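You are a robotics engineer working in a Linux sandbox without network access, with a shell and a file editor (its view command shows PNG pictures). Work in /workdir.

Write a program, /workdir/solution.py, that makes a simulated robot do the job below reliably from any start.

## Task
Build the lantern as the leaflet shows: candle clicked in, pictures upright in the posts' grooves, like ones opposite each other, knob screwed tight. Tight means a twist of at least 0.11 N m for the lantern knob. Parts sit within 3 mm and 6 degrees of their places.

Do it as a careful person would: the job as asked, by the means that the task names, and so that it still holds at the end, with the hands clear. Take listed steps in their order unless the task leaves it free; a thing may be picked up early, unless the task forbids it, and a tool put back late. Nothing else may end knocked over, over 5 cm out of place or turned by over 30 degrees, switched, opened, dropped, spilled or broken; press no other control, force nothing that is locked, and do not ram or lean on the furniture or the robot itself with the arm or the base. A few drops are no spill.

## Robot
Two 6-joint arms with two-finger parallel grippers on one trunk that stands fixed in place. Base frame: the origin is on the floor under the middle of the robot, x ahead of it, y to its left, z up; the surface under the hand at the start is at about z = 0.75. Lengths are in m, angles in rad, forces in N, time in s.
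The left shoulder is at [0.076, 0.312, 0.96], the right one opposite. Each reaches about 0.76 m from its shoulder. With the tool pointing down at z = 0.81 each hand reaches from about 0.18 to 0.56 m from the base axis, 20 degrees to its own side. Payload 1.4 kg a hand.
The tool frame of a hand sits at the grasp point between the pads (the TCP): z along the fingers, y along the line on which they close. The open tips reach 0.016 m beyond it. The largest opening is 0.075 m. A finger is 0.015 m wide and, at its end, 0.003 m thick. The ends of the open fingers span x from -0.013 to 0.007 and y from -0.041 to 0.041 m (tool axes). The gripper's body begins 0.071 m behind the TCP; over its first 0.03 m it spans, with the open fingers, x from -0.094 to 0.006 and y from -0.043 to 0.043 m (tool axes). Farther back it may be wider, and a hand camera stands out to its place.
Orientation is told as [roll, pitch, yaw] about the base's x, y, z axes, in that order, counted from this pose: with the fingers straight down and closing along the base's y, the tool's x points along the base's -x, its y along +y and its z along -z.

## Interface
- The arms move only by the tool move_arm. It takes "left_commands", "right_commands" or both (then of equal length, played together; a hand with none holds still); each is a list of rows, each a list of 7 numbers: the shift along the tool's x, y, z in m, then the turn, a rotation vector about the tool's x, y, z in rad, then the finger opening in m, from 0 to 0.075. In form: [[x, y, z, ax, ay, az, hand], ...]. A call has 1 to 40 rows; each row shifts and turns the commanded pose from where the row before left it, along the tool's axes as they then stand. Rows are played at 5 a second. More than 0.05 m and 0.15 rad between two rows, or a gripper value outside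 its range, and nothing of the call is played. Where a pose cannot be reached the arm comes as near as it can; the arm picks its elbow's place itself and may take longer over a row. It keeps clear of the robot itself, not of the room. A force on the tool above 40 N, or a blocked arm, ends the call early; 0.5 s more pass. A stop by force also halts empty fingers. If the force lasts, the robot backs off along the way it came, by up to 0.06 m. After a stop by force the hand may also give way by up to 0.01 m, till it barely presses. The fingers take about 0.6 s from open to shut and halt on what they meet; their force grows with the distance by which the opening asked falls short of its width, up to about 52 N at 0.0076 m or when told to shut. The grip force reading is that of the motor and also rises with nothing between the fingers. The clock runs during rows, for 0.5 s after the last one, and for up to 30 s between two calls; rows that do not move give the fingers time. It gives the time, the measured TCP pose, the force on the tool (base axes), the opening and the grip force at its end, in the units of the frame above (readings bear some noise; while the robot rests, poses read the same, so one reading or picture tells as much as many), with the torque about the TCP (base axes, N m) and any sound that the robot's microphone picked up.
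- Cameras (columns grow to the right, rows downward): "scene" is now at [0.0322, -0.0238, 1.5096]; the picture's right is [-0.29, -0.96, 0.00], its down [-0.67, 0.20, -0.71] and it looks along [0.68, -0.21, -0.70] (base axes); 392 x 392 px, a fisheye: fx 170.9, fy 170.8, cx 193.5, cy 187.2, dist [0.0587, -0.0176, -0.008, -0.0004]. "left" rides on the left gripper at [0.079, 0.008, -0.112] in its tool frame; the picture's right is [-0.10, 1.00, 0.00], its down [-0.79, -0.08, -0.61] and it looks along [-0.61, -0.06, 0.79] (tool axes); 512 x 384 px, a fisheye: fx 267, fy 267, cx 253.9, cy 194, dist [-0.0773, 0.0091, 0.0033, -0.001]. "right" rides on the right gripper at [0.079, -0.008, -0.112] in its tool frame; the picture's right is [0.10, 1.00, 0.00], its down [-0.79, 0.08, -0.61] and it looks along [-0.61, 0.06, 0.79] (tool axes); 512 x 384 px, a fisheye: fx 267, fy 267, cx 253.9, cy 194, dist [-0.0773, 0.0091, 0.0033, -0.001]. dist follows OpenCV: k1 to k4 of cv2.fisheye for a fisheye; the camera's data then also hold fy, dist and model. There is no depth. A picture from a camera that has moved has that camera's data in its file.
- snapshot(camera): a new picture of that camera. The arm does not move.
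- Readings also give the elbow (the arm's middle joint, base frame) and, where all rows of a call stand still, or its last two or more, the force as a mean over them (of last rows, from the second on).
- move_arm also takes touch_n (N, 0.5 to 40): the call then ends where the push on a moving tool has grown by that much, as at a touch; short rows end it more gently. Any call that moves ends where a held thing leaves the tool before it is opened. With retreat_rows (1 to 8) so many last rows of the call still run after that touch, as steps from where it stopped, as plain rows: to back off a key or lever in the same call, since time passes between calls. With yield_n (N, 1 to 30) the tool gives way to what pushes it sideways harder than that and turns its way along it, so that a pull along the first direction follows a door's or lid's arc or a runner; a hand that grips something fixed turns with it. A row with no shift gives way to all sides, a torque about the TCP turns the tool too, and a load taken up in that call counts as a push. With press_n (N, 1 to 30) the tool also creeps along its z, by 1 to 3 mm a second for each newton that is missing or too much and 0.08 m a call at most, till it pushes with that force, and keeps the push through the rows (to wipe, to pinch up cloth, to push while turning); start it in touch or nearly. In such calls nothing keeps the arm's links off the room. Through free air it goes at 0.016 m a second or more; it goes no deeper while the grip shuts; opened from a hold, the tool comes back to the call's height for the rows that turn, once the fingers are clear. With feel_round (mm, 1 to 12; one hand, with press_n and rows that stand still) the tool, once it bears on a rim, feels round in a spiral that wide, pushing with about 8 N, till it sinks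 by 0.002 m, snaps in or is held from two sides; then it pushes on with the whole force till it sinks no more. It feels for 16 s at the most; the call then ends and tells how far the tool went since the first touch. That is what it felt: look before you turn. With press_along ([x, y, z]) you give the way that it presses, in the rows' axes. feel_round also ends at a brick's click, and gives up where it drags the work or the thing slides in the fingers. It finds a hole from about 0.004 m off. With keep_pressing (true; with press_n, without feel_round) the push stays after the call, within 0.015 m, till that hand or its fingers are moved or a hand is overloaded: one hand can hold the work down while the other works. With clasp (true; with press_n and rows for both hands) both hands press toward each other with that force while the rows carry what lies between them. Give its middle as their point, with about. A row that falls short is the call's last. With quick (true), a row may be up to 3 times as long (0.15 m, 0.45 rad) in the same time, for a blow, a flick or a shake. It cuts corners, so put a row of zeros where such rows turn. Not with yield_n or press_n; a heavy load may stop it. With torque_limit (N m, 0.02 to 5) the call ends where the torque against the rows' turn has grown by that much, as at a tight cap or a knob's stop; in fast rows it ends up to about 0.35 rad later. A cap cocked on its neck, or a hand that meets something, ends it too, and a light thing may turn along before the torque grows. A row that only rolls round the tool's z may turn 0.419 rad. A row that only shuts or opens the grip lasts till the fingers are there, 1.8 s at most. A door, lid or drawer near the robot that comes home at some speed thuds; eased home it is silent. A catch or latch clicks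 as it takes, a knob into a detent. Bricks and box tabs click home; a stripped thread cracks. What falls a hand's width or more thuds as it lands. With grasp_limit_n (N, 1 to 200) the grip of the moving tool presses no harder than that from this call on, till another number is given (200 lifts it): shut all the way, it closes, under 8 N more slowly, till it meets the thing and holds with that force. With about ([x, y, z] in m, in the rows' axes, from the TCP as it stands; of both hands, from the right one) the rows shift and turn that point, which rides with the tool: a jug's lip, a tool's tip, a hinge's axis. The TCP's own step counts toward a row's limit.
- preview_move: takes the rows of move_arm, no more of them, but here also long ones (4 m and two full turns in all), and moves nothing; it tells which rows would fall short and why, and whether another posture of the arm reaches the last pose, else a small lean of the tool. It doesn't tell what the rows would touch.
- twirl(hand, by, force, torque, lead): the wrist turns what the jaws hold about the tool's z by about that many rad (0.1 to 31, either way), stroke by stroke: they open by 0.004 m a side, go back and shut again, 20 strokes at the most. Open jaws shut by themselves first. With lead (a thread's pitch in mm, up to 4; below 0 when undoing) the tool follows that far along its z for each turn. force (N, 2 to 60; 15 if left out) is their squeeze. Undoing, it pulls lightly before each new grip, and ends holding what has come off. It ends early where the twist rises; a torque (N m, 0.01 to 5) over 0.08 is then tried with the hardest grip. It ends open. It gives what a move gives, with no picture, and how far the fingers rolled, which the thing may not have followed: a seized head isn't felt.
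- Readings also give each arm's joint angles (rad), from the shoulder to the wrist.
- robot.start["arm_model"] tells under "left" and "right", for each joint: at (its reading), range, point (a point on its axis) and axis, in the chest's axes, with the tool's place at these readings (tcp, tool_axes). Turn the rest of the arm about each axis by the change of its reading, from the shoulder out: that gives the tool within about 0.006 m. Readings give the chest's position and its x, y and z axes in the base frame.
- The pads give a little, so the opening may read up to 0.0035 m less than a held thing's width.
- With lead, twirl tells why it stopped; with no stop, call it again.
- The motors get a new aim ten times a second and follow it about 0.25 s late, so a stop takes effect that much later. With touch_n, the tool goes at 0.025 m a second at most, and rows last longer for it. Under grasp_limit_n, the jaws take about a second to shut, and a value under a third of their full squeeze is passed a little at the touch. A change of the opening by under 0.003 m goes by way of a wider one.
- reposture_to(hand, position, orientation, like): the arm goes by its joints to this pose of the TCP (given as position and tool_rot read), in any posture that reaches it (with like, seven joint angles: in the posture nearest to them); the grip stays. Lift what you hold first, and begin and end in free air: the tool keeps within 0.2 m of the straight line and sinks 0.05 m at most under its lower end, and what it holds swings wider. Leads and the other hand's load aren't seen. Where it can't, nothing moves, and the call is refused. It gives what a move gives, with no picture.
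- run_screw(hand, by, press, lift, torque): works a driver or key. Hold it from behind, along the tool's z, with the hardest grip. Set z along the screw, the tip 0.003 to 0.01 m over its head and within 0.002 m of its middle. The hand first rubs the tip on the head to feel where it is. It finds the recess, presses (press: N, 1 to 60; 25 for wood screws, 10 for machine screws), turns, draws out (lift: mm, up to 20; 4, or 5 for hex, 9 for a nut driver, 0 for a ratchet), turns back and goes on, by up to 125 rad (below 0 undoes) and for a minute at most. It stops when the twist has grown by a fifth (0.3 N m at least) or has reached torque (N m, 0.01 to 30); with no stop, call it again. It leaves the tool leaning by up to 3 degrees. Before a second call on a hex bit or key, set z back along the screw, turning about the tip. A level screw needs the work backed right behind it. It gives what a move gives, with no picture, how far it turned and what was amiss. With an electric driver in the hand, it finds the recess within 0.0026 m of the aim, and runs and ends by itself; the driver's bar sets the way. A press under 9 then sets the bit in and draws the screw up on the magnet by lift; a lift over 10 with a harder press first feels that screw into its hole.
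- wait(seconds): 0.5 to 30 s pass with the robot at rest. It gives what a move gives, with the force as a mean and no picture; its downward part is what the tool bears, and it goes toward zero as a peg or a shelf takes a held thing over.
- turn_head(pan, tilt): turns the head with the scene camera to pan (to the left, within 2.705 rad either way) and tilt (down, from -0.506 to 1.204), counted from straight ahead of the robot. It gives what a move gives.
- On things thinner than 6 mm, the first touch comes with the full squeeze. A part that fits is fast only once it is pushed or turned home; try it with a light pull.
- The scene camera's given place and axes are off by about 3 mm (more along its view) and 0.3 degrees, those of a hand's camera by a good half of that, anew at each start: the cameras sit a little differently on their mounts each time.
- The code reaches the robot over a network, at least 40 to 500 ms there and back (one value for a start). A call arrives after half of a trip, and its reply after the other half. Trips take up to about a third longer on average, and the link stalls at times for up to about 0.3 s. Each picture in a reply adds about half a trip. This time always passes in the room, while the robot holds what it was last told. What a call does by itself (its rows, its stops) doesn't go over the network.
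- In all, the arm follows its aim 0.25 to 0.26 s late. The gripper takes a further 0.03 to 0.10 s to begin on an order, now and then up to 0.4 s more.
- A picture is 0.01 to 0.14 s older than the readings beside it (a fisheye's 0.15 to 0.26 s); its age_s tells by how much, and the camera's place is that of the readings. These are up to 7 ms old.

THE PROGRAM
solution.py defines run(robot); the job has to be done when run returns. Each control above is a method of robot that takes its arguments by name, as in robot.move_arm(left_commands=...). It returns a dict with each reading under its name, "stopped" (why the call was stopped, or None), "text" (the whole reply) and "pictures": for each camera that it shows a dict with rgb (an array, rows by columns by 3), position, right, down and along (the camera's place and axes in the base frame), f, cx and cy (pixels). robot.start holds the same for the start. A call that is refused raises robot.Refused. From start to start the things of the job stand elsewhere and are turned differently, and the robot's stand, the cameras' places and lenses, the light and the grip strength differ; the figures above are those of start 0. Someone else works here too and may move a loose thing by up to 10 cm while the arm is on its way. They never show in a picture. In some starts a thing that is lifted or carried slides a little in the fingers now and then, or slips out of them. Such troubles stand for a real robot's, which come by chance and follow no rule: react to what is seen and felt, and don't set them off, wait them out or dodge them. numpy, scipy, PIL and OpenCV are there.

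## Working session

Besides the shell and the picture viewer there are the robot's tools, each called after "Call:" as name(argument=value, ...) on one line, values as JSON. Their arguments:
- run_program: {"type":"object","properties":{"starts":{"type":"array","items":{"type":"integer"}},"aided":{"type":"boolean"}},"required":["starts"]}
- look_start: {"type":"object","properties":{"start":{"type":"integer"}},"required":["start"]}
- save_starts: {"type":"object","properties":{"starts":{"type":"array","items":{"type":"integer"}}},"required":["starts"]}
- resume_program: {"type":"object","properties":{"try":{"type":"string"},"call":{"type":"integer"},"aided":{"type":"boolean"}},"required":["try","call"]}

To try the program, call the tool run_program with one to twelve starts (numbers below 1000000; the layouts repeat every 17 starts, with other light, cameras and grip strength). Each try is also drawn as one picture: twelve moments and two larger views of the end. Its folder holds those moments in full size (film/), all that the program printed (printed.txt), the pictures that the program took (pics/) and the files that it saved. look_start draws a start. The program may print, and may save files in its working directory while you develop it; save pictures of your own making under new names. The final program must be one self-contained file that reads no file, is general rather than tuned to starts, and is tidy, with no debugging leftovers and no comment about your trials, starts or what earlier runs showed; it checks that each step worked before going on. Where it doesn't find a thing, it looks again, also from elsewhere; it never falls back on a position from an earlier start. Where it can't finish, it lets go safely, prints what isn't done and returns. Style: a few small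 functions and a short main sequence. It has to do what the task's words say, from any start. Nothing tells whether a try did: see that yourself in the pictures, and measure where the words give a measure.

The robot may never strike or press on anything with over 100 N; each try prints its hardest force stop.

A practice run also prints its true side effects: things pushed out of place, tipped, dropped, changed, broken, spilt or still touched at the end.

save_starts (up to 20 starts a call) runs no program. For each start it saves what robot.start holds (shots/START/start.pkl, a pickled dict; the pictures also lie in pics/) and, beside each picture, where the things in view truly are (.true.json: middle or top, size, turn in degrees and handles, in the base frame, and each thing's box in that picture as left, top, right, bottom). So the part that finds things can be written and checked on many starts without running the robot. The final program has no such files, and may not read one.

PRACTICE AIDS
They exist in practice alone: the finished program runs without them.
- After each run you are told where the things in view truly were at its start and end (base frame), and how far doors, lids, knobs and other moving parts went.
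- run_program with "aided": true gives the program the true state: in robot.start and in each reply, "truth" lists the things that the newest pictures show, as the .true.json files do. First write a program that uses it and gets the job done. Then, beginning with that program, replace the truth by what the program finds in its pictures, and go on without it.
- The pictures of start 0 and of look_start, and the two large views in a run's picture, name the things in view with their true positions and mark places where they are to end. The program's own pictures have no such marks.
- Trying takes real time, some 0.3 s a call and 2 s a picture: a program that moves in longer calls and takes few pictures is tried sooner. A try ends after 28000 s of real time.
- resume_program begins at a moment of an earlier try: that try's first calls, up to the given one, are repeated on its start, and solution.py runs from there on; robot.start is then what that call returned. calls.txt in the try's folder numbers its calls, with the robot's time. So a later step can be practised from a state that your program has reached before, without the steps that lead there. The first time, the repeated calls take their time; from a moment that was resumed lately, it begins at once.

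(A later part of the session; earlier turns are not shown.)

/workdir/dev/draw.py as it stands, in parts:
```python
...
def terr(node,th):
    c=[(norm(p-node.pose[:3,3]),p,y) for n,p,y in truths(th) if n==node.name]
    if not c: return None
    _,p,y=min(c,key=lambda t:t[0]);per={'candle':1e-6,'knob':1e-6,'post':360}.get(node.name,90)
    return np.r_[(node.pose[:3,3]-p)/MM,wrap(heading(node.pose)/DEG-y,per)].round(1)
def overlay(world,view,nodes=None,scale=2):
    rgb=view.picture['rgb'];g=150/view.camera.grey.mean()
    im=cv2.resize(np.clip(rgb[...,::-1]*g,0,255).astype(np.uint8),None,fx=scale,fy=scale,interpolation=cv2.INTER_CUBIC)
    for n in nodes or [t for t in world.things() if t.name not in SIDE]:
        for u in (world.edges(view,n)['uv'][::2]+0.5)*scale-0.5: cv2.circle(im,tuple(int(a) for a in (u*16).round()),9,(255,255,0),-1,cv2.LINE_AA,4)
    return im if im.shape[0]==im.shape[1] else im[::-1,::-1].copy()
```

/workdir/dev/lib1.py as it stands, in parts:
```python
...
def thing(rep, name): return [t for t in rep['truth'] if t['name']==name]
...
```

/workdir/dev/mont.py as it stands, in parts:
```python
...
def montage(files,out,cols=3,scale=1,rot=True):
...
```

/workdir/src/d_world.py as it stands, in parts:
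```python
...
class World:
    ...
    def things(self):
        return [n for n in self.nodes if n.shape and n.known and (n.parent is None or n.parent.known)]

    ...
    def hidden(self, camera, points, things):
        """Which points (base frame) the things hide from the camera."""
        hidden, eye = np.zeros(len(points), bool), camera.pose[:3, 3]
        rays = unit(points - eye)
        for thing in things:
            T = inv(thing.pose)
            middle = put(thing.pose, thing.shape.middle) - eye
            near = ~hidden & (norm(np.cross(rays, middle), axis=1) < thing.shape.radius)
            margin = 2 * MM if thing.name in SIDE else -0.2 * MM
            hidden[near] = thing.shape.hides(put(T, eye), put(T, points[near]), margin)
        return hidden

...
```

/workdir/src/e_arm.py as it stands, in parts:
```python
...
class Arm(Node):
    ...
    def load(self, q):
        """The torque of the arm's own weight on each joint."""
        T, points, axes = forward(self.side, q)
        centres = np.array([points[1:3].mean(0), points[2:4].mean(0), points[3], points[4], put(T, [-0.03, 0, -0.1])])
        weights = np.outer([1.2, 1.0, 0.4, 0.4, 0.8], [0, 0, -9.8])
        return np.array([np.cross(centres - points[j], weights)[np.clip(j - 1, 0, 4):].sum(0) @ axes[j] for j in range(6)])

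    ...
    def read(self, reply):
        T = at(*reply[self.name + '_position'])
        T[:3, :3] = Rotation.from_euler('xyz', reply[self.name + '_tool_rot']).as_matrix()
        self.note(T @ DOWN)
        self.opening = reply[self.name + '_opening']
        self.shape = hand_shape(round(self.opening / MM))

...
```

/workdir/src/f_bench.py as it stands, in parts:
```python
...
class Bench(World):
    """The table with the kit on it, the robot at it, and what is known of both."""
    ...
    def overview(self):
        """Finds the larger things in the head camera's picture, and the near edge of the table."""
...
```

```bash
cd /workdir; cat src/e_arm.py src/f_bench.py; cat dev/t6.py dev/core.py dev/draw.py dev/build.py
```

```text
# ---------------------------------------------------------------- the arms

BAND = np.array([6, 17, 12, 12, 11, 11]) * 1e-3      # friction holds a joint this far from its aim (rad)
STIFFNESS = np.array([80, 80, 80, 10, 10, 10.0])     # N m per rad
SLACK = spread(0.7, 0.7, 0.7, 0.25, 0.25, 0.25)


class Arm(Node):
    """An arm's true tool pose: its readings, with joint offsets, sag and a shift that the filter learns."""
    size = 21

    def __init__(self, world, robot, name):
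        super().__init__(world, name)
        self.robot, self.side, self.q = robot, SIDE[name], np.zeros(6)
        self.set(None, np.eye(4), SLACK)
        self.errors[6:12] = 0, 0.001, 0.001, 0.012, 0.012, 0
        sigmas = np.r_[np.array([0.7, 1, 1.5, 2.5, 2.5, 2.5]) * DEG, 0, 0.002, 0.003, 0.006, 0.006, 0.003, 0.01, 0.004, 0.005]
        world.cov[self.slot[6:], self.slot[6:]] = sigmas ** 2
        self.camera = Node(world, name + ' camera')
        mount = at(0.079, 0.0077 * self.side, -0.1122, (90 + 5.6 * self.side) * DEG) @ turn(0, -37.73 * DEG)
        self.camera.set(self, mount, spread(1.2, 1.2, 1.2, 0.2, 0.2, 0.2))
        picture = robot.start['pictures'][name]
        self.camera.grey = table_colour(picture)
        self.read(robot.start)
        self.camera_to_tool = inv(picture_pose(picture)) @ forward(self.side, self.q)[0]
        self.aim, self.grip = self.q, OPEN
        self.centre, self.way = np.zeros(6), np.zeros(6)

    def load(self, q):
        """The torque of the arm's own weight on each joint."""
        T, points, axes = forward(self.side, q)
        centres = np.array([points[1:3].mean(0), points[2:4].mean(0), points[3], points[4], put(T, [-0.03, 0, -0.1])])
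        weights = np.outer([1.2, 1.0, 0.4, 0.4, 0.8], [0, 0, -9.8])
        return np.array([np.cross(centres - points[j], weights)[np.clip(j - 1, 0, 4):].sum(0) @ axes[j] for j in range(6)])

    def truly(self, q, load):
        T, points, axes = forward(self.side, q + self.errors[:6] + self.errors[6:12] * load)
        return at(*self.errors[12:]) @ T @ self.local, np.c_[np.cross(points, axes), axes].T

    @property
    def pose(self):
        return self.truly(self.q, self.weight)[0]

    def rates(self):
        J, screws = super().rates(), self.truly(self.q, self.weight)[1]
        J[:, self.slot[6:]] = np.c_[screws, screws * self.weight, np.eye(6)[:, :3]]
        return J

    def joints_for(self, T):
        """The joint readings at which the tool truly has the pose T."""
        q = backward(self.side, at(*-self.errors[12:]) @ T @ inv(self.local))
        return q - self.errors[:6] - self.errors[6:12] * self.load(q)

    def note(self, reading):
        """Takes a new tool pose from the readings. The play in the joints changes as they move."""
        q = backward(self.side, reading)
        kept, slot = np.exp(-np.abs(q - self.q).max() / 0.1), self.slot[:6]
        self.world.cov[slot] *= kept
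        self.world.cov[:, slot] *= kept
        self.loosen((1 - kept ** 2) * SLACK)
        self.local, self.q, self.weight = twist(kept * untwist(self.local)), q, self.load(q)

    def read(self, reply):
        T = at(*reply[self.name + '_position'])
        T[:3, :3] = Rotation.from_euler('xyz', reply[self.name + '_tool_rot']).as_matrix()
        self.note(T @ DOWN)
        self.opening = reply[self.name + '_opening']
        self.shape = hand_shape(round(self.opening / MM))

    def sync(self):
        """Makes the arm's aim known again: it aims at where it stands."""
        T = forward(self.side, self.q)[0] @ DOWN
        try:
            self.read(self.robot.reposture_to(hand=self.name, position=T[:3, 3].tolist(), like=np.insert(self.q, 2, 0).tolist(),
                                              orientation=Rotation.from_matrix(T[:3, :3]).as_euler('xyz').tolist()))
        except self.robot.Refused:
            pass
        self.aim = backward(self.side, T @ DOWN)

    def rows(self, aims):
        """Rows of move_arm that take the arm's aim through these joint angles."""
        rows, last = [], self.aim
        for aim in aims:
            step = untwist(inv(forward(self.side, last)[0]) @ forward(self.side, aim)[0])
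            count = int(max(norm(step[:3]) / 0.04, norm(step[3:]) / 0.12)) + 1
            poses = [forward(self.side, q)[0] for q in np.linspace(last, aim, count + 1)]
            rows += [[*untwist(inv(a) @ b).tolist(), self.grip] for a, b in zip(poses, poses[1:])]
            last = aim
        return rows

    def play(self, aims, rest=1, **options):
        rows = self.rows(aims) + [[0] * 6 + [self.grip]] * rest
        for first in range(0, len(rows), 40):
            reply = self.robot.move_arm(**{self.name + '_commands': rows[first:first + 40]}, **options)
            self.read(reply)
            if reply['stopped'] or 'out of reach' in reply['text']:
                self.sync()
                raise Failed(f"the {self.name} arm was stopped: {reply['stopped'] or 'out of reach'}")
        self.aim = aims[-1] if len(aims) else self.aim

    def move(self, path, free=True):
        """Takes the joints through these readings, aiming past each by the friction of its joint."""
        q, aim, aims, moved = self.q, self.aim, [], np.zeros(6, bool)
        for target in path:
            moves = np.abs(target - q) > 2e-3
            self.way, q, moved = np.where(moves, np.sign(target - q), self.way), np.where(moves, target, q), moved | moves
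            aims.append(np.where(moved, target + self.centre + self.way * BAND, aim))
        far = np.abs(q - self.q) > 0.02
        self.play(aims)
        if free:
            self.centre = self.centre + 0.6 * far * (path[-1] - self.q)

    def line(self, T, step=8 * MM, free=True):
        """Moves the tool straight to the true pose T."""
        start = self.pose
        shift = untwist(inv(start) @ T)
        count = int(max(norm(shift[:3]), 0.2 * norm(shift[3:])) / step) + 1
        self.move([self.joints_for(start @ twist(shift * k / count)) for k in range(1, count + 1)], free)

    def settle(self, T, point=(0, 0, 0), tolerance=0.5 * MM):
        """Brings the point that rides with the tool to where the pose T has it. The joints stick over
        small moves, so each try backs off a little and comes in again from above."""
        for _ in range(7):
            miss = put(self.pose, point) - put(T, point)
            if norm(miss * [1, 1, 0.5]) < tolerance and norm(untwist(inv(T) @ self.pose)[3:]) < tolerance / 0.05:
                return
            q = self.joints_for(T)
            descent = q - self.joints_for(at(z=5 * MM) @ T)
            self.way = np.where(descent < -1e-3, -1, 1)
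            run_up, aim = self.way * np.maximum(np.abs(descent), 0.6 * BAND), q + self.centre + self.way * BAND
            back = aim - run_up - 2 * self.way * BAND
            self.play([back, back, aim - run_up, aim - run_up / 2, aim])
            self.centre = self.centre + 0.7 * (q - self.q)

    def press(self, T, force, rows=5):
        """Aims at the pose T and as far beyond it as makes the tool push with this force."""
        q = self.joints_for(T)
        _, points, axes = forward(self.side, q)
        torque = np.cross(axes, T[:3, 3] - points) @ force
        aim = q + self.centre + torque / STIFFNESS + np.clip(torque / STIFFNESS, -BAND, BAND)
        self.play(np.linspace(self.aim, aim, rows + 1)[1:])

    def fingers(self, opening, limit=200):
        self.grip = float(opening)
        self.play([], rest=3, grasp_limit_n=limit)


# ---------------------------------------------------------------- finding things and getting about

# the match at which a thing counts as seen, in the order in which things are fitted to a picture
SEEN = {'base': 0.6, 'large roof': 0.7, 'top frame': 0.6, 'small roof': 0.7, 'post': 0.6, 'rack': 0.5,
        'fish panel': 0.45, 'blossom panel': 0.35, 'knob': 0.65, 'candle': 0.45}
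ROUND = ('candle', 'knob')


def strain(q):
    """How awkward a posture is."""
    return np.inf if leeway(q) < 0.03 else 0.15 / (leeway(q) + 0.05) + 0.3 * (q[4] - np.pi / 2) ** 2 + 0.05 * q[5] ** 2


class Bench(World):
    """The table with the kit on it, the robot at it, and what is known of both."""

    def __init__(self, robot):
        super().__init__()
        self.robot, self.body, self.head = robot, Node(self, 'robot'), Node(self, 'scene')
        self.body.known = True
        self.arms = [Arm(self, robot, name) for name in SIDE]
        self.rack, self.base, self.candle, self.frame, self.large, self.small, self.knob = (
            Node(self, name) for name in ('rack', 'base', 'candle', 'top frame', 'large roof', 'small roof', 'knob'))
        self.posts = [Node(self, 'post') for _ in range(4)]
        self.panels = [Node(self, kind + ' panel') for kind in ('blossom', 'fish', 'fish', 'blossom')]

    def other(self, arm):
        return self.arms[arm is self.arms[0]]

    def snapshot(self, camera):
        name = camera.name.split()[0]
        picture = self.robot.snapshot(camera=name)['pictures'][name]
        if camera is self.head:
            camera.local, camera.grey = picture_pose(picture), table_colour(picture)
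        else:
            camera.parent.note(picture_pose(picture) @ camera.parent.camera_to_tool)
        return View(picture, camera)

    def look(self, arm):
        """Fits the things near the arm's camera to a new picture; view.seen tells which were where they should be."""
        view = self.snapshot(arm.camera)
        near = [t for t in self.things() if t.name in SEEN and norm((t.pose - arm.camera.pose)[:3, 3]) < 0.42]
        view.seen = {}
        for thing in sorted(near, key=lambda t: list(SEEN).index(t.name)):
            thing.loosen(spread(0.05, 0.05, 0.05, 0.03, 0.03, 0.03))
            score = self.fit(view, [thing], SEEN[thing.name])
            if score is not None:
                view.seen[thing] = score >= SEEN[thing.name]
        return view

    def candidates(self, view, part):
        """Poses at which the view may show the part, with their match, the best first."""
        before, found = (part.parent, part.local, part.known, self.cov.copy()), []
        wide = max(6, part.shape.radius / MM / 7)
        yaws = [0] if part.name in ROUND else np.arange(12) * 30 * DEG if part is self.rack else np.arange(4) * 22.5 * DEG
        for spot, yaw in itertools.product(list(self.spots(view, part, 6 if part.name in ROUND else 2)), yaws):
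            part.set(None, at(*spot, TABLE + 2 * MM, yaw), spread(wide, wide, 2, 0.1, 0.1, 9))
            score, pose = self.fit(view, part.family(), share=0.4), self.trial[self.nodes.index(part)][0]
            found += [(score, pose)] if score else []
        part.parent, part.local, part.known, self.cov = before
        return sorted(found, key=lambda f: -f[0])

    def assume(self, part, pose):
        part.set(None, at(*pose[:2, 3], TABLE + 2 * MM, heading(pose)), spread(6, 6, 2, 0.1, 0.1, 3))

    def obstacles(self, arm, without=()):
        return [(t.shape, t.pose) for t in self.things() if t not in arm.family() and t not in without]

    def bodies(self, arm, T):
        """The hand and what it holds, with the tool at the pose T."""
        held = [(t.shape, T @ inv(arm.pose) @ t.pose) for t in arm.family()[1:] if t.shape]
        return [(hand_shape(round(max(arm.grip, arm.opening) / MM)), T)] + held

    def travel(self, arm, T):
        """Takes the tool to the pose T by a way that is clear of everything, with a detour if need be."""
        start, goal, obstacles = arm.q, arm.joints_for(T), self.obstacles(arm)
        if leeway(goal) < 0:
            raise Failed(f'the {arm.name} arm does not reach far enough')

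        def gap(q):
            return self.gap(self.bodies(arm, arm.truly(q, arm.weight)[0]), obstacles)

        def leg(a, b):
            return np.linspace(a, b, int(np.abs((b - a) * [1, 1, 1, 0.7, 0.6, 0.4]).max() / 0.03) + 2)[1:]

        def clear(path):
            return all(gap(q) > min(15 * MM, *(g - 1.5 * MM + 0.03 * norm(q - end) for end, g in ends)) for q in RNG.permutation(path))

        ends = [(start, gap(start)), (goal, gap(goal))]
        for attempt in range(400):
            vias = [] if attempt == 0 else self.detour(arm, [arm.pose, T], min(attempt / 40, 1))
            path = np.concatenate([leg(a, b) for a, b in zip([start] + vias, vias + [goal])])
            if all(leeway(q) > 0 for q in vias) and clear(path):
                return arm.move(path[(len(path) - 1) % 2::2])
        raise Failed(f'the {arm.name} arm finds no clear way')

    @staticmethod
    def detour(arm, ends, boldness):
        """Two postures on the way: above each end, or off it by chance."""
        shifts = RNG.normal([0, 0, 0.08], np.array([0.06, 0.06, 0.04]) * (0.3 + boldness), (2, 3))
        return [arm.joints_for(at(*shift) @ T) for shift, T in zip(shifts, ends)]

    def park(self, arm):
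        arm.grip = arm.grip if len(arm.family()) > 2 else OPEN
        self.travel(arm, tool(0.2, 0.56 * arm.side, 1.0, 1.0 * arm.side, 0.3))

    def viewpoints(self, arm, point, tilt, swing=0.0, avoid=()):
        """Clear tool poses from which the camera sees the point: near it, and about at this tilt and swing."""
        radial = np.arctan2(point[1] - 0.3 * arm.side, point[0] - 0.06)
        options, obstacles = [], self.obstacles(arm) + list(avoid)
        for distance, t, s in itertools.product(np.arange(0.22, 0.4, 0.03), np.arange(-10, 51, 10) * DEG, np.arange(-90, 91, 15) * DEG):
            T = tool(0, 0, 0, radial + s, t)
            T[:3, 3] = point - put(T @ arm.camera.local, distance * np.array([0, -0.29, 0.96]))
            options.append((strain(arm.joints_for(T)) + 12 * distance + 3 * (t - tilt) ** 2 + (s - swing) ** 2, T))
        for cost, T in sorted(options, key=lambda o: o[0]):
            if cost < np.inf and self.gap([(hand_shape(75), T)], obstacles) >= 0.03:
                yield T

    def face(self, arm, point, tilt=20 * DEG, swing=0.0, avoid=()):
        """Points the arm's camera at the point and looks."""
        arm.grip = OPEN
        for T in itertools.islice(self.viewpoints(arm, point, tilt, swing, avoid), 0, 12, 3):
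            try:
                self.travel(arm, T)
                return self.look(arm)
            except Failed as trouble:
                print(trouble)
        raise Failed(f'the {arm.name} camera finds no place to look from')

    def guesses(self, part):
        """Where to look for a part: where it was, where the head camera may show it, then all over the table."""
        if part.known:
            yield part.pose[:2, 3]
        for arm in self.arms:
            self.park(arm)
        for _, pose in self.candidates(self.snapshot(self.head), part)[:3]:
            yield pose[:2, 3]
        yield from itertools.product((0.33, 0.58), (0.3, 0.1, -0.1, -0.3, -0.5))

    def locate(self, part):
        """Makes sure with a hand camera where the part is."""
        for x, y in self.guesses(part):
            arm = self.arms[int(y < 0)]
            if norm(self.other(arm).pose[:2, 3] - [x, y]) < 0.25:
                self.park(self.other(arm))
            view = self.face(arm, np.array([x, y, TABLE + part.shape.middle[2]]))
            if view.seen.get(part):
                return
            part.known = False
            for score, pose in self.candidates(view, part)[:1]:
                if score >= SEEN[part.name] + 0.08:
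                    self.assume(part, pose)
                    self.fit(view, part.family(), 0)
                    return
        raise Failed(f'the {part.name} is not to be seen')

    def shade(self, view, part, points):
        """The logarithm of the colour at those of the part's points that show, else nan."""
        points = put(part.pose, points * MM)
        uv = project(view.picture, put(inv(view.camera.pose), points))
        shows = usable(view.picture, uv) & ~self.hidden(view.camera, points, self.things())
        return np.where(shows[:, None], lookup(view.log, uv), np.nan)

    def read_rack(self, views):
        """Tells from the views which way the posts' grooves face, and which picture each panel bears."""
        for post in self.posts:
            dark = np.zeros(4)
            for view, face in itertools.product(views, range(4)):
                lines = [put(turn(2, face * np.pi / 2), [(8.3, y, z) for z in range(25, 105, 2)]) for y in (-5, 0, 5)]
                one, middle, two = (self.shade(view, post, line)[:, 0] for line in lines)
                sight = unit(put(inv(post.pose @ turn(2, face * np.pi / 2)), view.camera.pose[:3, 3])[:2])
                dark[face] += np.nansum((np.minimum(one, two) - middle).clip(-0.3, 0.3) - 0.08) * (sight[0] > 0.6)
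            post.local = post.local @ turn(2, np.argmax(dark + np.roll(dark, -1)) * np.pi / 2)
            post.set(post.parent, post.local, spread(1, 1, 0.5, 1, 1, 2))
            post.dark = dark
        face = np.array([(x, y, z) for x in range(-30, 31, 6) for y in (-1.8, 1.8) for z in range(30, 95, 6)])
        blue = [np.nanmedian(np.concatenate([self.shade(view, p, face) for view in views]) @ [0, -1, 1]) for p in self.panels]
        for rank, i in enumerate(np.argsort(blue)):
            panel = self.panels[i]
            panel.name = 'fish panel' if rank < 2 else 'blossom panel'
            panel.shape, panel.blue = SHAPES[panel.name], blue[i]

    def overview(self):
        """Finds the larger things in the head camera's picture, and the near edge of the table."""
        view = self.snapshot(self.head)
        for i, (post, panel) in enumerate(zip(self.posts, self.panels)):
            post.set(self.rack, at(0.052 * i - 0.100, -0.085, 0.008), spread(0.7, 0.7, 0.5, 1, 1, 2))
            panel.set(self.rack, at(0.052 * i - 0.102, 0.04, 0.006, np.pi / 2), spread(1.5, 0.7, 0.5, 2, 0.3, 1))
        for part in (self.rack, self.frame, self.base, self.large, self.small, self.knob, self.candle):
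            for score, pose in self.candidates(view, part)[:1]:
                if score >= SEEN[part.name]:
                    self.assume(part, pose)
        grid = table_grid()[:60, 100:160]
        light = lookup(view.log[..., 1], project(view.picture, put(inv(self.head.pose), grid)))
        self.edge = grid[np.argmax(np.median(np.diff(light, axis=0), axis=1)), 0, 0]
from core import *
class Fake:
    def snapshot(s,camera): return s.e['snap']
ims=[]
for s in map(int,sys.argv[1:]):
    L=[e for e in pickle.load(open(f'runs/007_start{s}/log.pkl','rb')) if e['kind']=='snap'];rb=Fake();rb.start=pickle.load(open(f'shots/{s}/start.pkl','rb'))
    th=sum([e['snap']['truth'] for e in L],[]);b=Bench(rb)
    for a in b.arms: a.read(L[0]['rep'])
    rb.e=L[0];t=time.time();b.overview();print(s,'edge',b.edge,f'{time.time()-t:.1f}s')
    parts=(b.rack,b.frame,b.base,b.large,b.small,b.knob,b.candle)
    print(' ',*[f'{p.name[:5]}{terr(p,th)[[0,1,3]] if p.known else None}' for p in parts])
    views=[]
    for e in L[1:]:
        rb.e=e;a=b.arms[e['h']=='right'];a.read(e['rep']);v=b.look(a);views.append(v)
        print('  ',e['h'],'unseen',[t.name for t,ok in v.seen.items() if not ok],end=' ')
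        for p in(b.knob,b.candle):
            c=b.candidates(v,p);o=[]
            for sc,T in c[:3]:
                tt=[q for n,q,y in truths(th) if n==p.name][0];o.append(f'{sc:.2f}'+('*' if norm(T[:2,3]-tt[:2])<0.008 else ''))
            print(p.name,*o,end=' ')
        print()
    b.read_rack(views[:2]);print('  ',[p.dark.round(0) for p in b.posts],[terr(p,th)[3].round() for p in b.posts],[round(float(p.blue),2) for p in b.panels])
    print(' ',*[f'{p.name[:5]}{terr(p,th) if p.known else None}' for p in parts[:5]])
import pickle,glob,time,sys
for _f in sorted(glob.glob('/workdir/src/[a-z]_*.py')): exec(compile(open(_f).read(),_f,'exec'))
exec(compile(open('/workdir/dev/draw.py').read(),'draw.py','exec'))
np.set_printoptions(precision=4,suppress=True,linewidth=200)
NAMES={'lantern base':'base','lantern post':'post','plastic candle':'candle','lantern knob':'knob','lantern parts rack':'rack','lantern parts tray':'tray'}
def truths(th): return [(NAMES.get(t['name'],t['name']),np.r_[t['centre'][:2],t['foot_top_z'][0]],t.get('yaw',0)) for t in th]
def terr(node,th):
    c=[(norm(p-node.pose[:3,3]),p,y) for n,p,y in truths(th) if n==node.name]
    if not c: return None
    _,p,y=min(c,key=lambda t:t[0]);per={'candle':1e-6,'knob':1e-6,'post':360}.get(node.name,90)
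    return np.r_[(node.pose[:3,3]-p)/MM,wrap(heading(node.pose)/DEG-y,per)].round(1)
def overlay(world,view,nodes=None,scale=2):
    rgb=view.picture['rgb'];g=150/view.camera.grey.mean()
    im=cv2.resize(np.clip(rgb[...,::-1]*g,0,255).astype(np.uint8),None,fx=scale,fy=scale,interpolation=cv2.INTER_CUBIC)
    for n in nodes or [t for t in world.things() if t.name not in SIDE]:
        for u in (world.edges(view,n)['uv'][::2]+0.5)*scale-0.5: cv2.circle(im,tuple(int(a) for a in (u*16).round()),9,(255,255,0),-1,cv2.LINE_AA,4)
    return im if im.shape[0]==im.shape[1] else im[::-1,::-1].copy()
import sys,glob
src=''.join(open(f).read() for f in sorted(glob.glob('/workdir/src/[a-z]_*.py')))
for f in sys.argv[1:]: src+='\n'+(open(f).read() if f.endswith('.py') else f+'\n')
compile(src,'solution.py','exec');open('/workdir/solution.py','w').write(src);print(len(src.split('\n')),'lines')
```

```bash
cd /workdir; cat dev/x2.py; cat dev/mont.py; ls runs/007_start0 runs/011_start1 shots/0 shots/0/pics; cat shots/0/pics/000_scene.true.json | head -c 2500
```

```text
import pickle
def run(robot):
    w=World();LOG=[]
    b=Arm(w,robot,'right');b.sync();b.play(np.linspace(b.q,b.joints_for(tool(0.3,-0.4,1.0,0,0.4)),10))
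    h='left';a=Arm(w,robot,h);a.sync()
    T=tool(0.40,-0.0,0.90,-0.4,30*DEG)
    a.play(np.linspace(a.q,a.joints_for(tool(0.35,0.3,1.0,0,0.4)),8));a.play(np.linspace(a.aim,a.joints_for(tool(0.38,0.0,1.0,-0.4,0.5)),12))
    q0=a.joints_for(at(0,0,0.03)@T);a.play(np.linspace(a.aim,q0,5))
    rd=a.read
    def read(r): a.rep=r;rd(r)
    a.read=read
    for far,n,rest in[(10,1,1),(10,3,1),(25,1,1),(25,3,1),(25,6,1),(25,3,4)]:
        for k in range(6):
            s=np.array([1,1,-1,1,1,1]);S=np.array([0.6,1,1,1,1,1])*1e-3*far*s;B=BAND*s
            a.play([(a.aim+q0-S-B)/2,q0-S-B,q0-S-B,q0-S+0.5*B,*np.linspace(q0-S+B,q0+B,n+1)[1:]],rest=rest)
            r=robot.snapshot(camera=h) if k==0 else None
            LOG.append(((far,n,rest),q0,a.q,np.delete(a.rep['left_joint angles'],2),a.rep['left_position'],a.rep['left_tool_rot'],r and picture_pose(r['pictures'][h])@a.camera_to_tool))
    for k in range(4): r=robot.wait(seconds=1);print(r['left_joint angles'],r['left_position'],r['left_tool_rot'])
    pickle.dump(LOG,open('log.pkl','wb'))
import sys,cv2,numpy as np
def montage(files,out,cols=3,scale=1,rot=True):
    ims=[]
    for f in files:
        im=cv2.imread(f) if isinstance(f,str) else f
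        if rot and im.shape[1]==512: im=im[::-1,::-1].copy()
        if im.shape[:2]==(392,392): im=cv2.copyMakeBorder(im[4:-4],0,0,60,60,0)
        im=cv2.resize(im,None,fx=scale,fy=scale,interpolation=cv2.INTER_CUBIC)
        if isinstance(f,str): cv2.putText(im,f.split('/')[-1][:-4],(3,14),0,0.5,(0,255,255),1)
        ims.append(im)
    while len(ims)%cols: ims.append(np.zeros_like(ims[0]))
    cv2.imwrite(out,np.vstack([np.hstack(ims[i:i+cols]) for i in range(0,len(ims),cols)]))
if __name__=='__main__':
    montage(sys.argv[4:],sys.argv[1],int(sys.argv[2]),float(sys.argv[3]))
runs/007_start0:
calls.txt
film
film.png
log.pkl
pics
printed.txt
solution.py

runs/011_start1:
calls.txt
film
film.png
log.pkl
pics
printed.txt
solution.py

shots/0:
pics
start.pkl

shots/0/pics:
000_left.json
000_left.png
000_left.true.json
000_right.json
000_right.png
000_right.true.json
000_scene.json
000_scene.png
000_scene.true.json
{"time_s": 0.0, "things": [{"name": "lantern base", "centre": [0.566, -0.003, 0.765], "size": [0.132, 0.132, 0.03], "yaw": 171.0, "tilt": 0, "foot_top_z": [0.75, 0.78], "box": [147, 210, 171, 234]}, {"name": "lantern post", "centre": [0.445, 0.135, 0.819], "size": [0.016, 0.016, 0.123], "yaw": -90.0, "tilt": 0, "foot_top_z": [0.758, 0.881], "box": [128, 233, 138, 247]}, {"name": "lantern post", "centre": [0.497, 0.135, 0.819], "size": [0.016, 0.016, 0.123], "yaw": 90.0, "tilt": 0, "foot_top_z": [0.758, 0.881], "box": [127, 224, 136, 238]}, {"name": "lantern post", "centre": [0.549, 0.135, 0.819], "size": [0.016, 0.016, 0.123], "yaw": 0.0, "tilt": 0, "foot_top_z": [0.758, 0.881], "box": [127, 214, 136, 230]}, {"name": "lantern post", "centre": [0.601, 0.135, 0.819], "size": [0.016, 0.016, 0.123], "yaw": -180.0, "tilt": 0, "foot_top_z": [0.758, 0.881], "box": [127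, 207, 134, 221]}, {"name": "blossom panel", "centre": [0.443, 0.26, 0.806], "size": [0.083, 0.003, 0.1], "yaw": -90.0, "tilt": 2, "foot_top_z": [0.756, 0.856], "box": [96, 240, 121, 255]}, {"name": "fish panel", "centre": [0.495, 0.26, 0.806], "size": [0.083, 0.003, 0.1], "yaw": -90.0, "tilt": 2, "foot_top_z": [0.756, 0.856], "box": [97, 230, 120, 244]}, {"name": "blossom panel", "centre": [0.599, 0.26, 0.806], "size": [0.083, 0.003, 0.1], "yaw": -90.0, "tilt": 2, "foot_top_z": [0.756, 0.856], "box": [98, 213, 120, 225]}, {"name": "fish panel", "centre": [0.547, 0.26, 0.806], "size": [0.083, 0.003, 0.1], "yaw": -90.0, "tilt": 2, "foot_top_z": [0.756, 0.856], "box": [97, 221, 119, 234]}, {"name": "top frame", "centre": [0.439, -0.24, 0.798], "size": [0.116, 0.116, 0.089], "yaw": -3.0, "tilt": 0, "foot_top_z": [0.754, 0.843], "box": [199, 218, 225, 241]}, {"name": "large roof", "centre": [0.611, -0.202, 0.772], "size": [0.146, 0.146, 0.036], "yaw": -94.0, "tilt": 0, "foot_top_z": [0.754, 0.79], "box": [196, 199, 209, 216]}, {"name": "small roof", "centre": [0.57, -0.335, 0.769], "size": [0.094, 0.094, 0.03], "yaw": -93.0, "tilt": 0, "foot_top_z": [0.754, 0.784], "box": [207, 202, 229, 214]}, {"name": "plastic candle", "centre": [0.365, 0.174, 0.776], "size": [0.034, 0.034, 0.052], "yaw": -104.0, "tilt": 0, "foot_top_z": [0.75, 0.802], "box": [125, 258, 135, 268]}, {"name": "lantern knob", "centre": [0.476, -0.388, 0.773], "size": [0.028, 0.028, 0.038], "yaw": 86.0, "tilt": 0, "foot_top_z": [0.754, 0.792]}, {"name": "lantern parts tray", "centre": [0.533, -0.257, 0.755], "size": [0.3, 0.32, 0.011], "y
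```

View /workdir/start0/pics/000_scene.png

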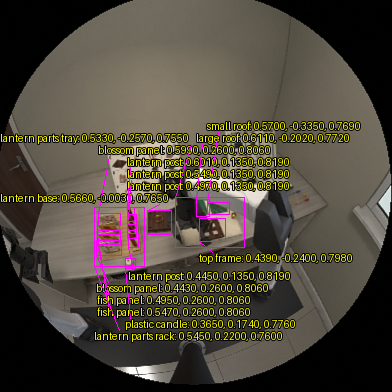

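```bash
cd /workdir; python3 - <<'E'
import re
s=open('src/d_world.py').read()
s=s.replace("""        for thing in things:
            T = inv(thing.pose)
""","""        for thing in (t for t in things if t.name != 'robot'):
            T = inv(thing.pose)
""")
open('src/d_world.py','w').write(s)
E
cat > dev/t7.py <<'E'
from core import *
from mont import montage
class Fake:
    def snapshot(s,camera): return s.e['snap']
ims=[]
for s in map(int,sys.argv[1:]):
    L=[e for e in pickle.load(open(f'runs/007_start{s}/log.pkl','rb')) if e['kind']=='snap'];rb=Fake();rb.start=pickle.load(open(f'shots/{s}/start.pkl','rb'))
    th=sum([e['snap']['truth'] for e in L],[]);b=Bench(rb)
    for a in b.arms: a.read(L[0]['rep'])
    rb.e=L[0];t=time.time();b.overview();print(s,'edge',b.edge,f'{time.time()-t:.1f}s',end='')
    parts=(b.rack,b.frame,b.base,b.large,b.small,b.knob,b.candle)
    print(' ',*[f'{p.name[:5]}{terr(p,th)[[0,1,3]].round() if p.known else None}' for p in parts])
    v=b.snapshot(b.head);ims.append(overlay(b,v,[t for t in b.things() if t.name in SEEN],4)[480:1060,340:1240])
montage(ims[:4],'dev/a.png',2,1,False)
E
python3 dev/t7.py 0 2 4 5 7 9 10 15
```

```text
0 edge 0.3350000000000002 7.2s  rack[4. 4. 0.] top fNone base[ 4.  4. -0.] largeNone small[ 7.  2. -0.] knob[ 5.  4. -0.] candl[6. 6. 0.]
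2 edge 0.23000000000000007 7.2s  rack[-4.  3.  0.] top f[1. 3. 0.] base[-2.  6. -2.] large[4. 0. 0.] smallNone knob[ 0.  4. -0.] candl[ -89. -236.   -0.]
4 edge 0.18500000000000003 6.6s  rack[ 2.  2. -0.] top f[123. 185.   5.] base[ 1.  5. -1.] large[  -3. -420.    1.] small[ 4.  3. -0.] knob[ 3.  3. -0.] candl[16.  1.  0.]
5 edge 0.18000000000000002 6.0s  rack[-5. -2.  1.] top f[ 0. -4.  1.] base[-2. -4.  0.] large[  22. -124.   10.] small[ 2. -8.  3.] knob[ 72. 374.  -0.] candl[-133. -289.    0.]
7 edge 0.23500000000000007 9.2s  rack[4. 0. 0.] top f[ 5.  1. -0.] base[3. 0. 1.] large[ 5. -2.  1.] small[ 8. -3.  0.] knob[ -9. 340.  -0.] candl[6. 2. 0.]
9 edge 0.29000000000000015 6.2s  rack[8. 0. 0.] top f[8. 0. 1.] base[ 8.  1. -0.] large[14. -1.  0.] small[15. -2. -0.] knob[10.  1. -0.] candl[ 245. -551.   -0.]
10 edge 0.28500000000000014 5.8s  rack[-3. -2.  1.] top fNone base[0. 1. 0.] largeNone small[ 6.  0. -0.] knob[-1.  1. -0.] candl[ 239. -518.   -0.]
15 edge 0.19000000000000003 6.2s  rack[6. 1. 1.] top f[10.  0.  1.] base[7. 3. 1.] largeNone small[15. -1.  2.] knob[10.  2. -0.] candl[-104. -425.    0.]
```

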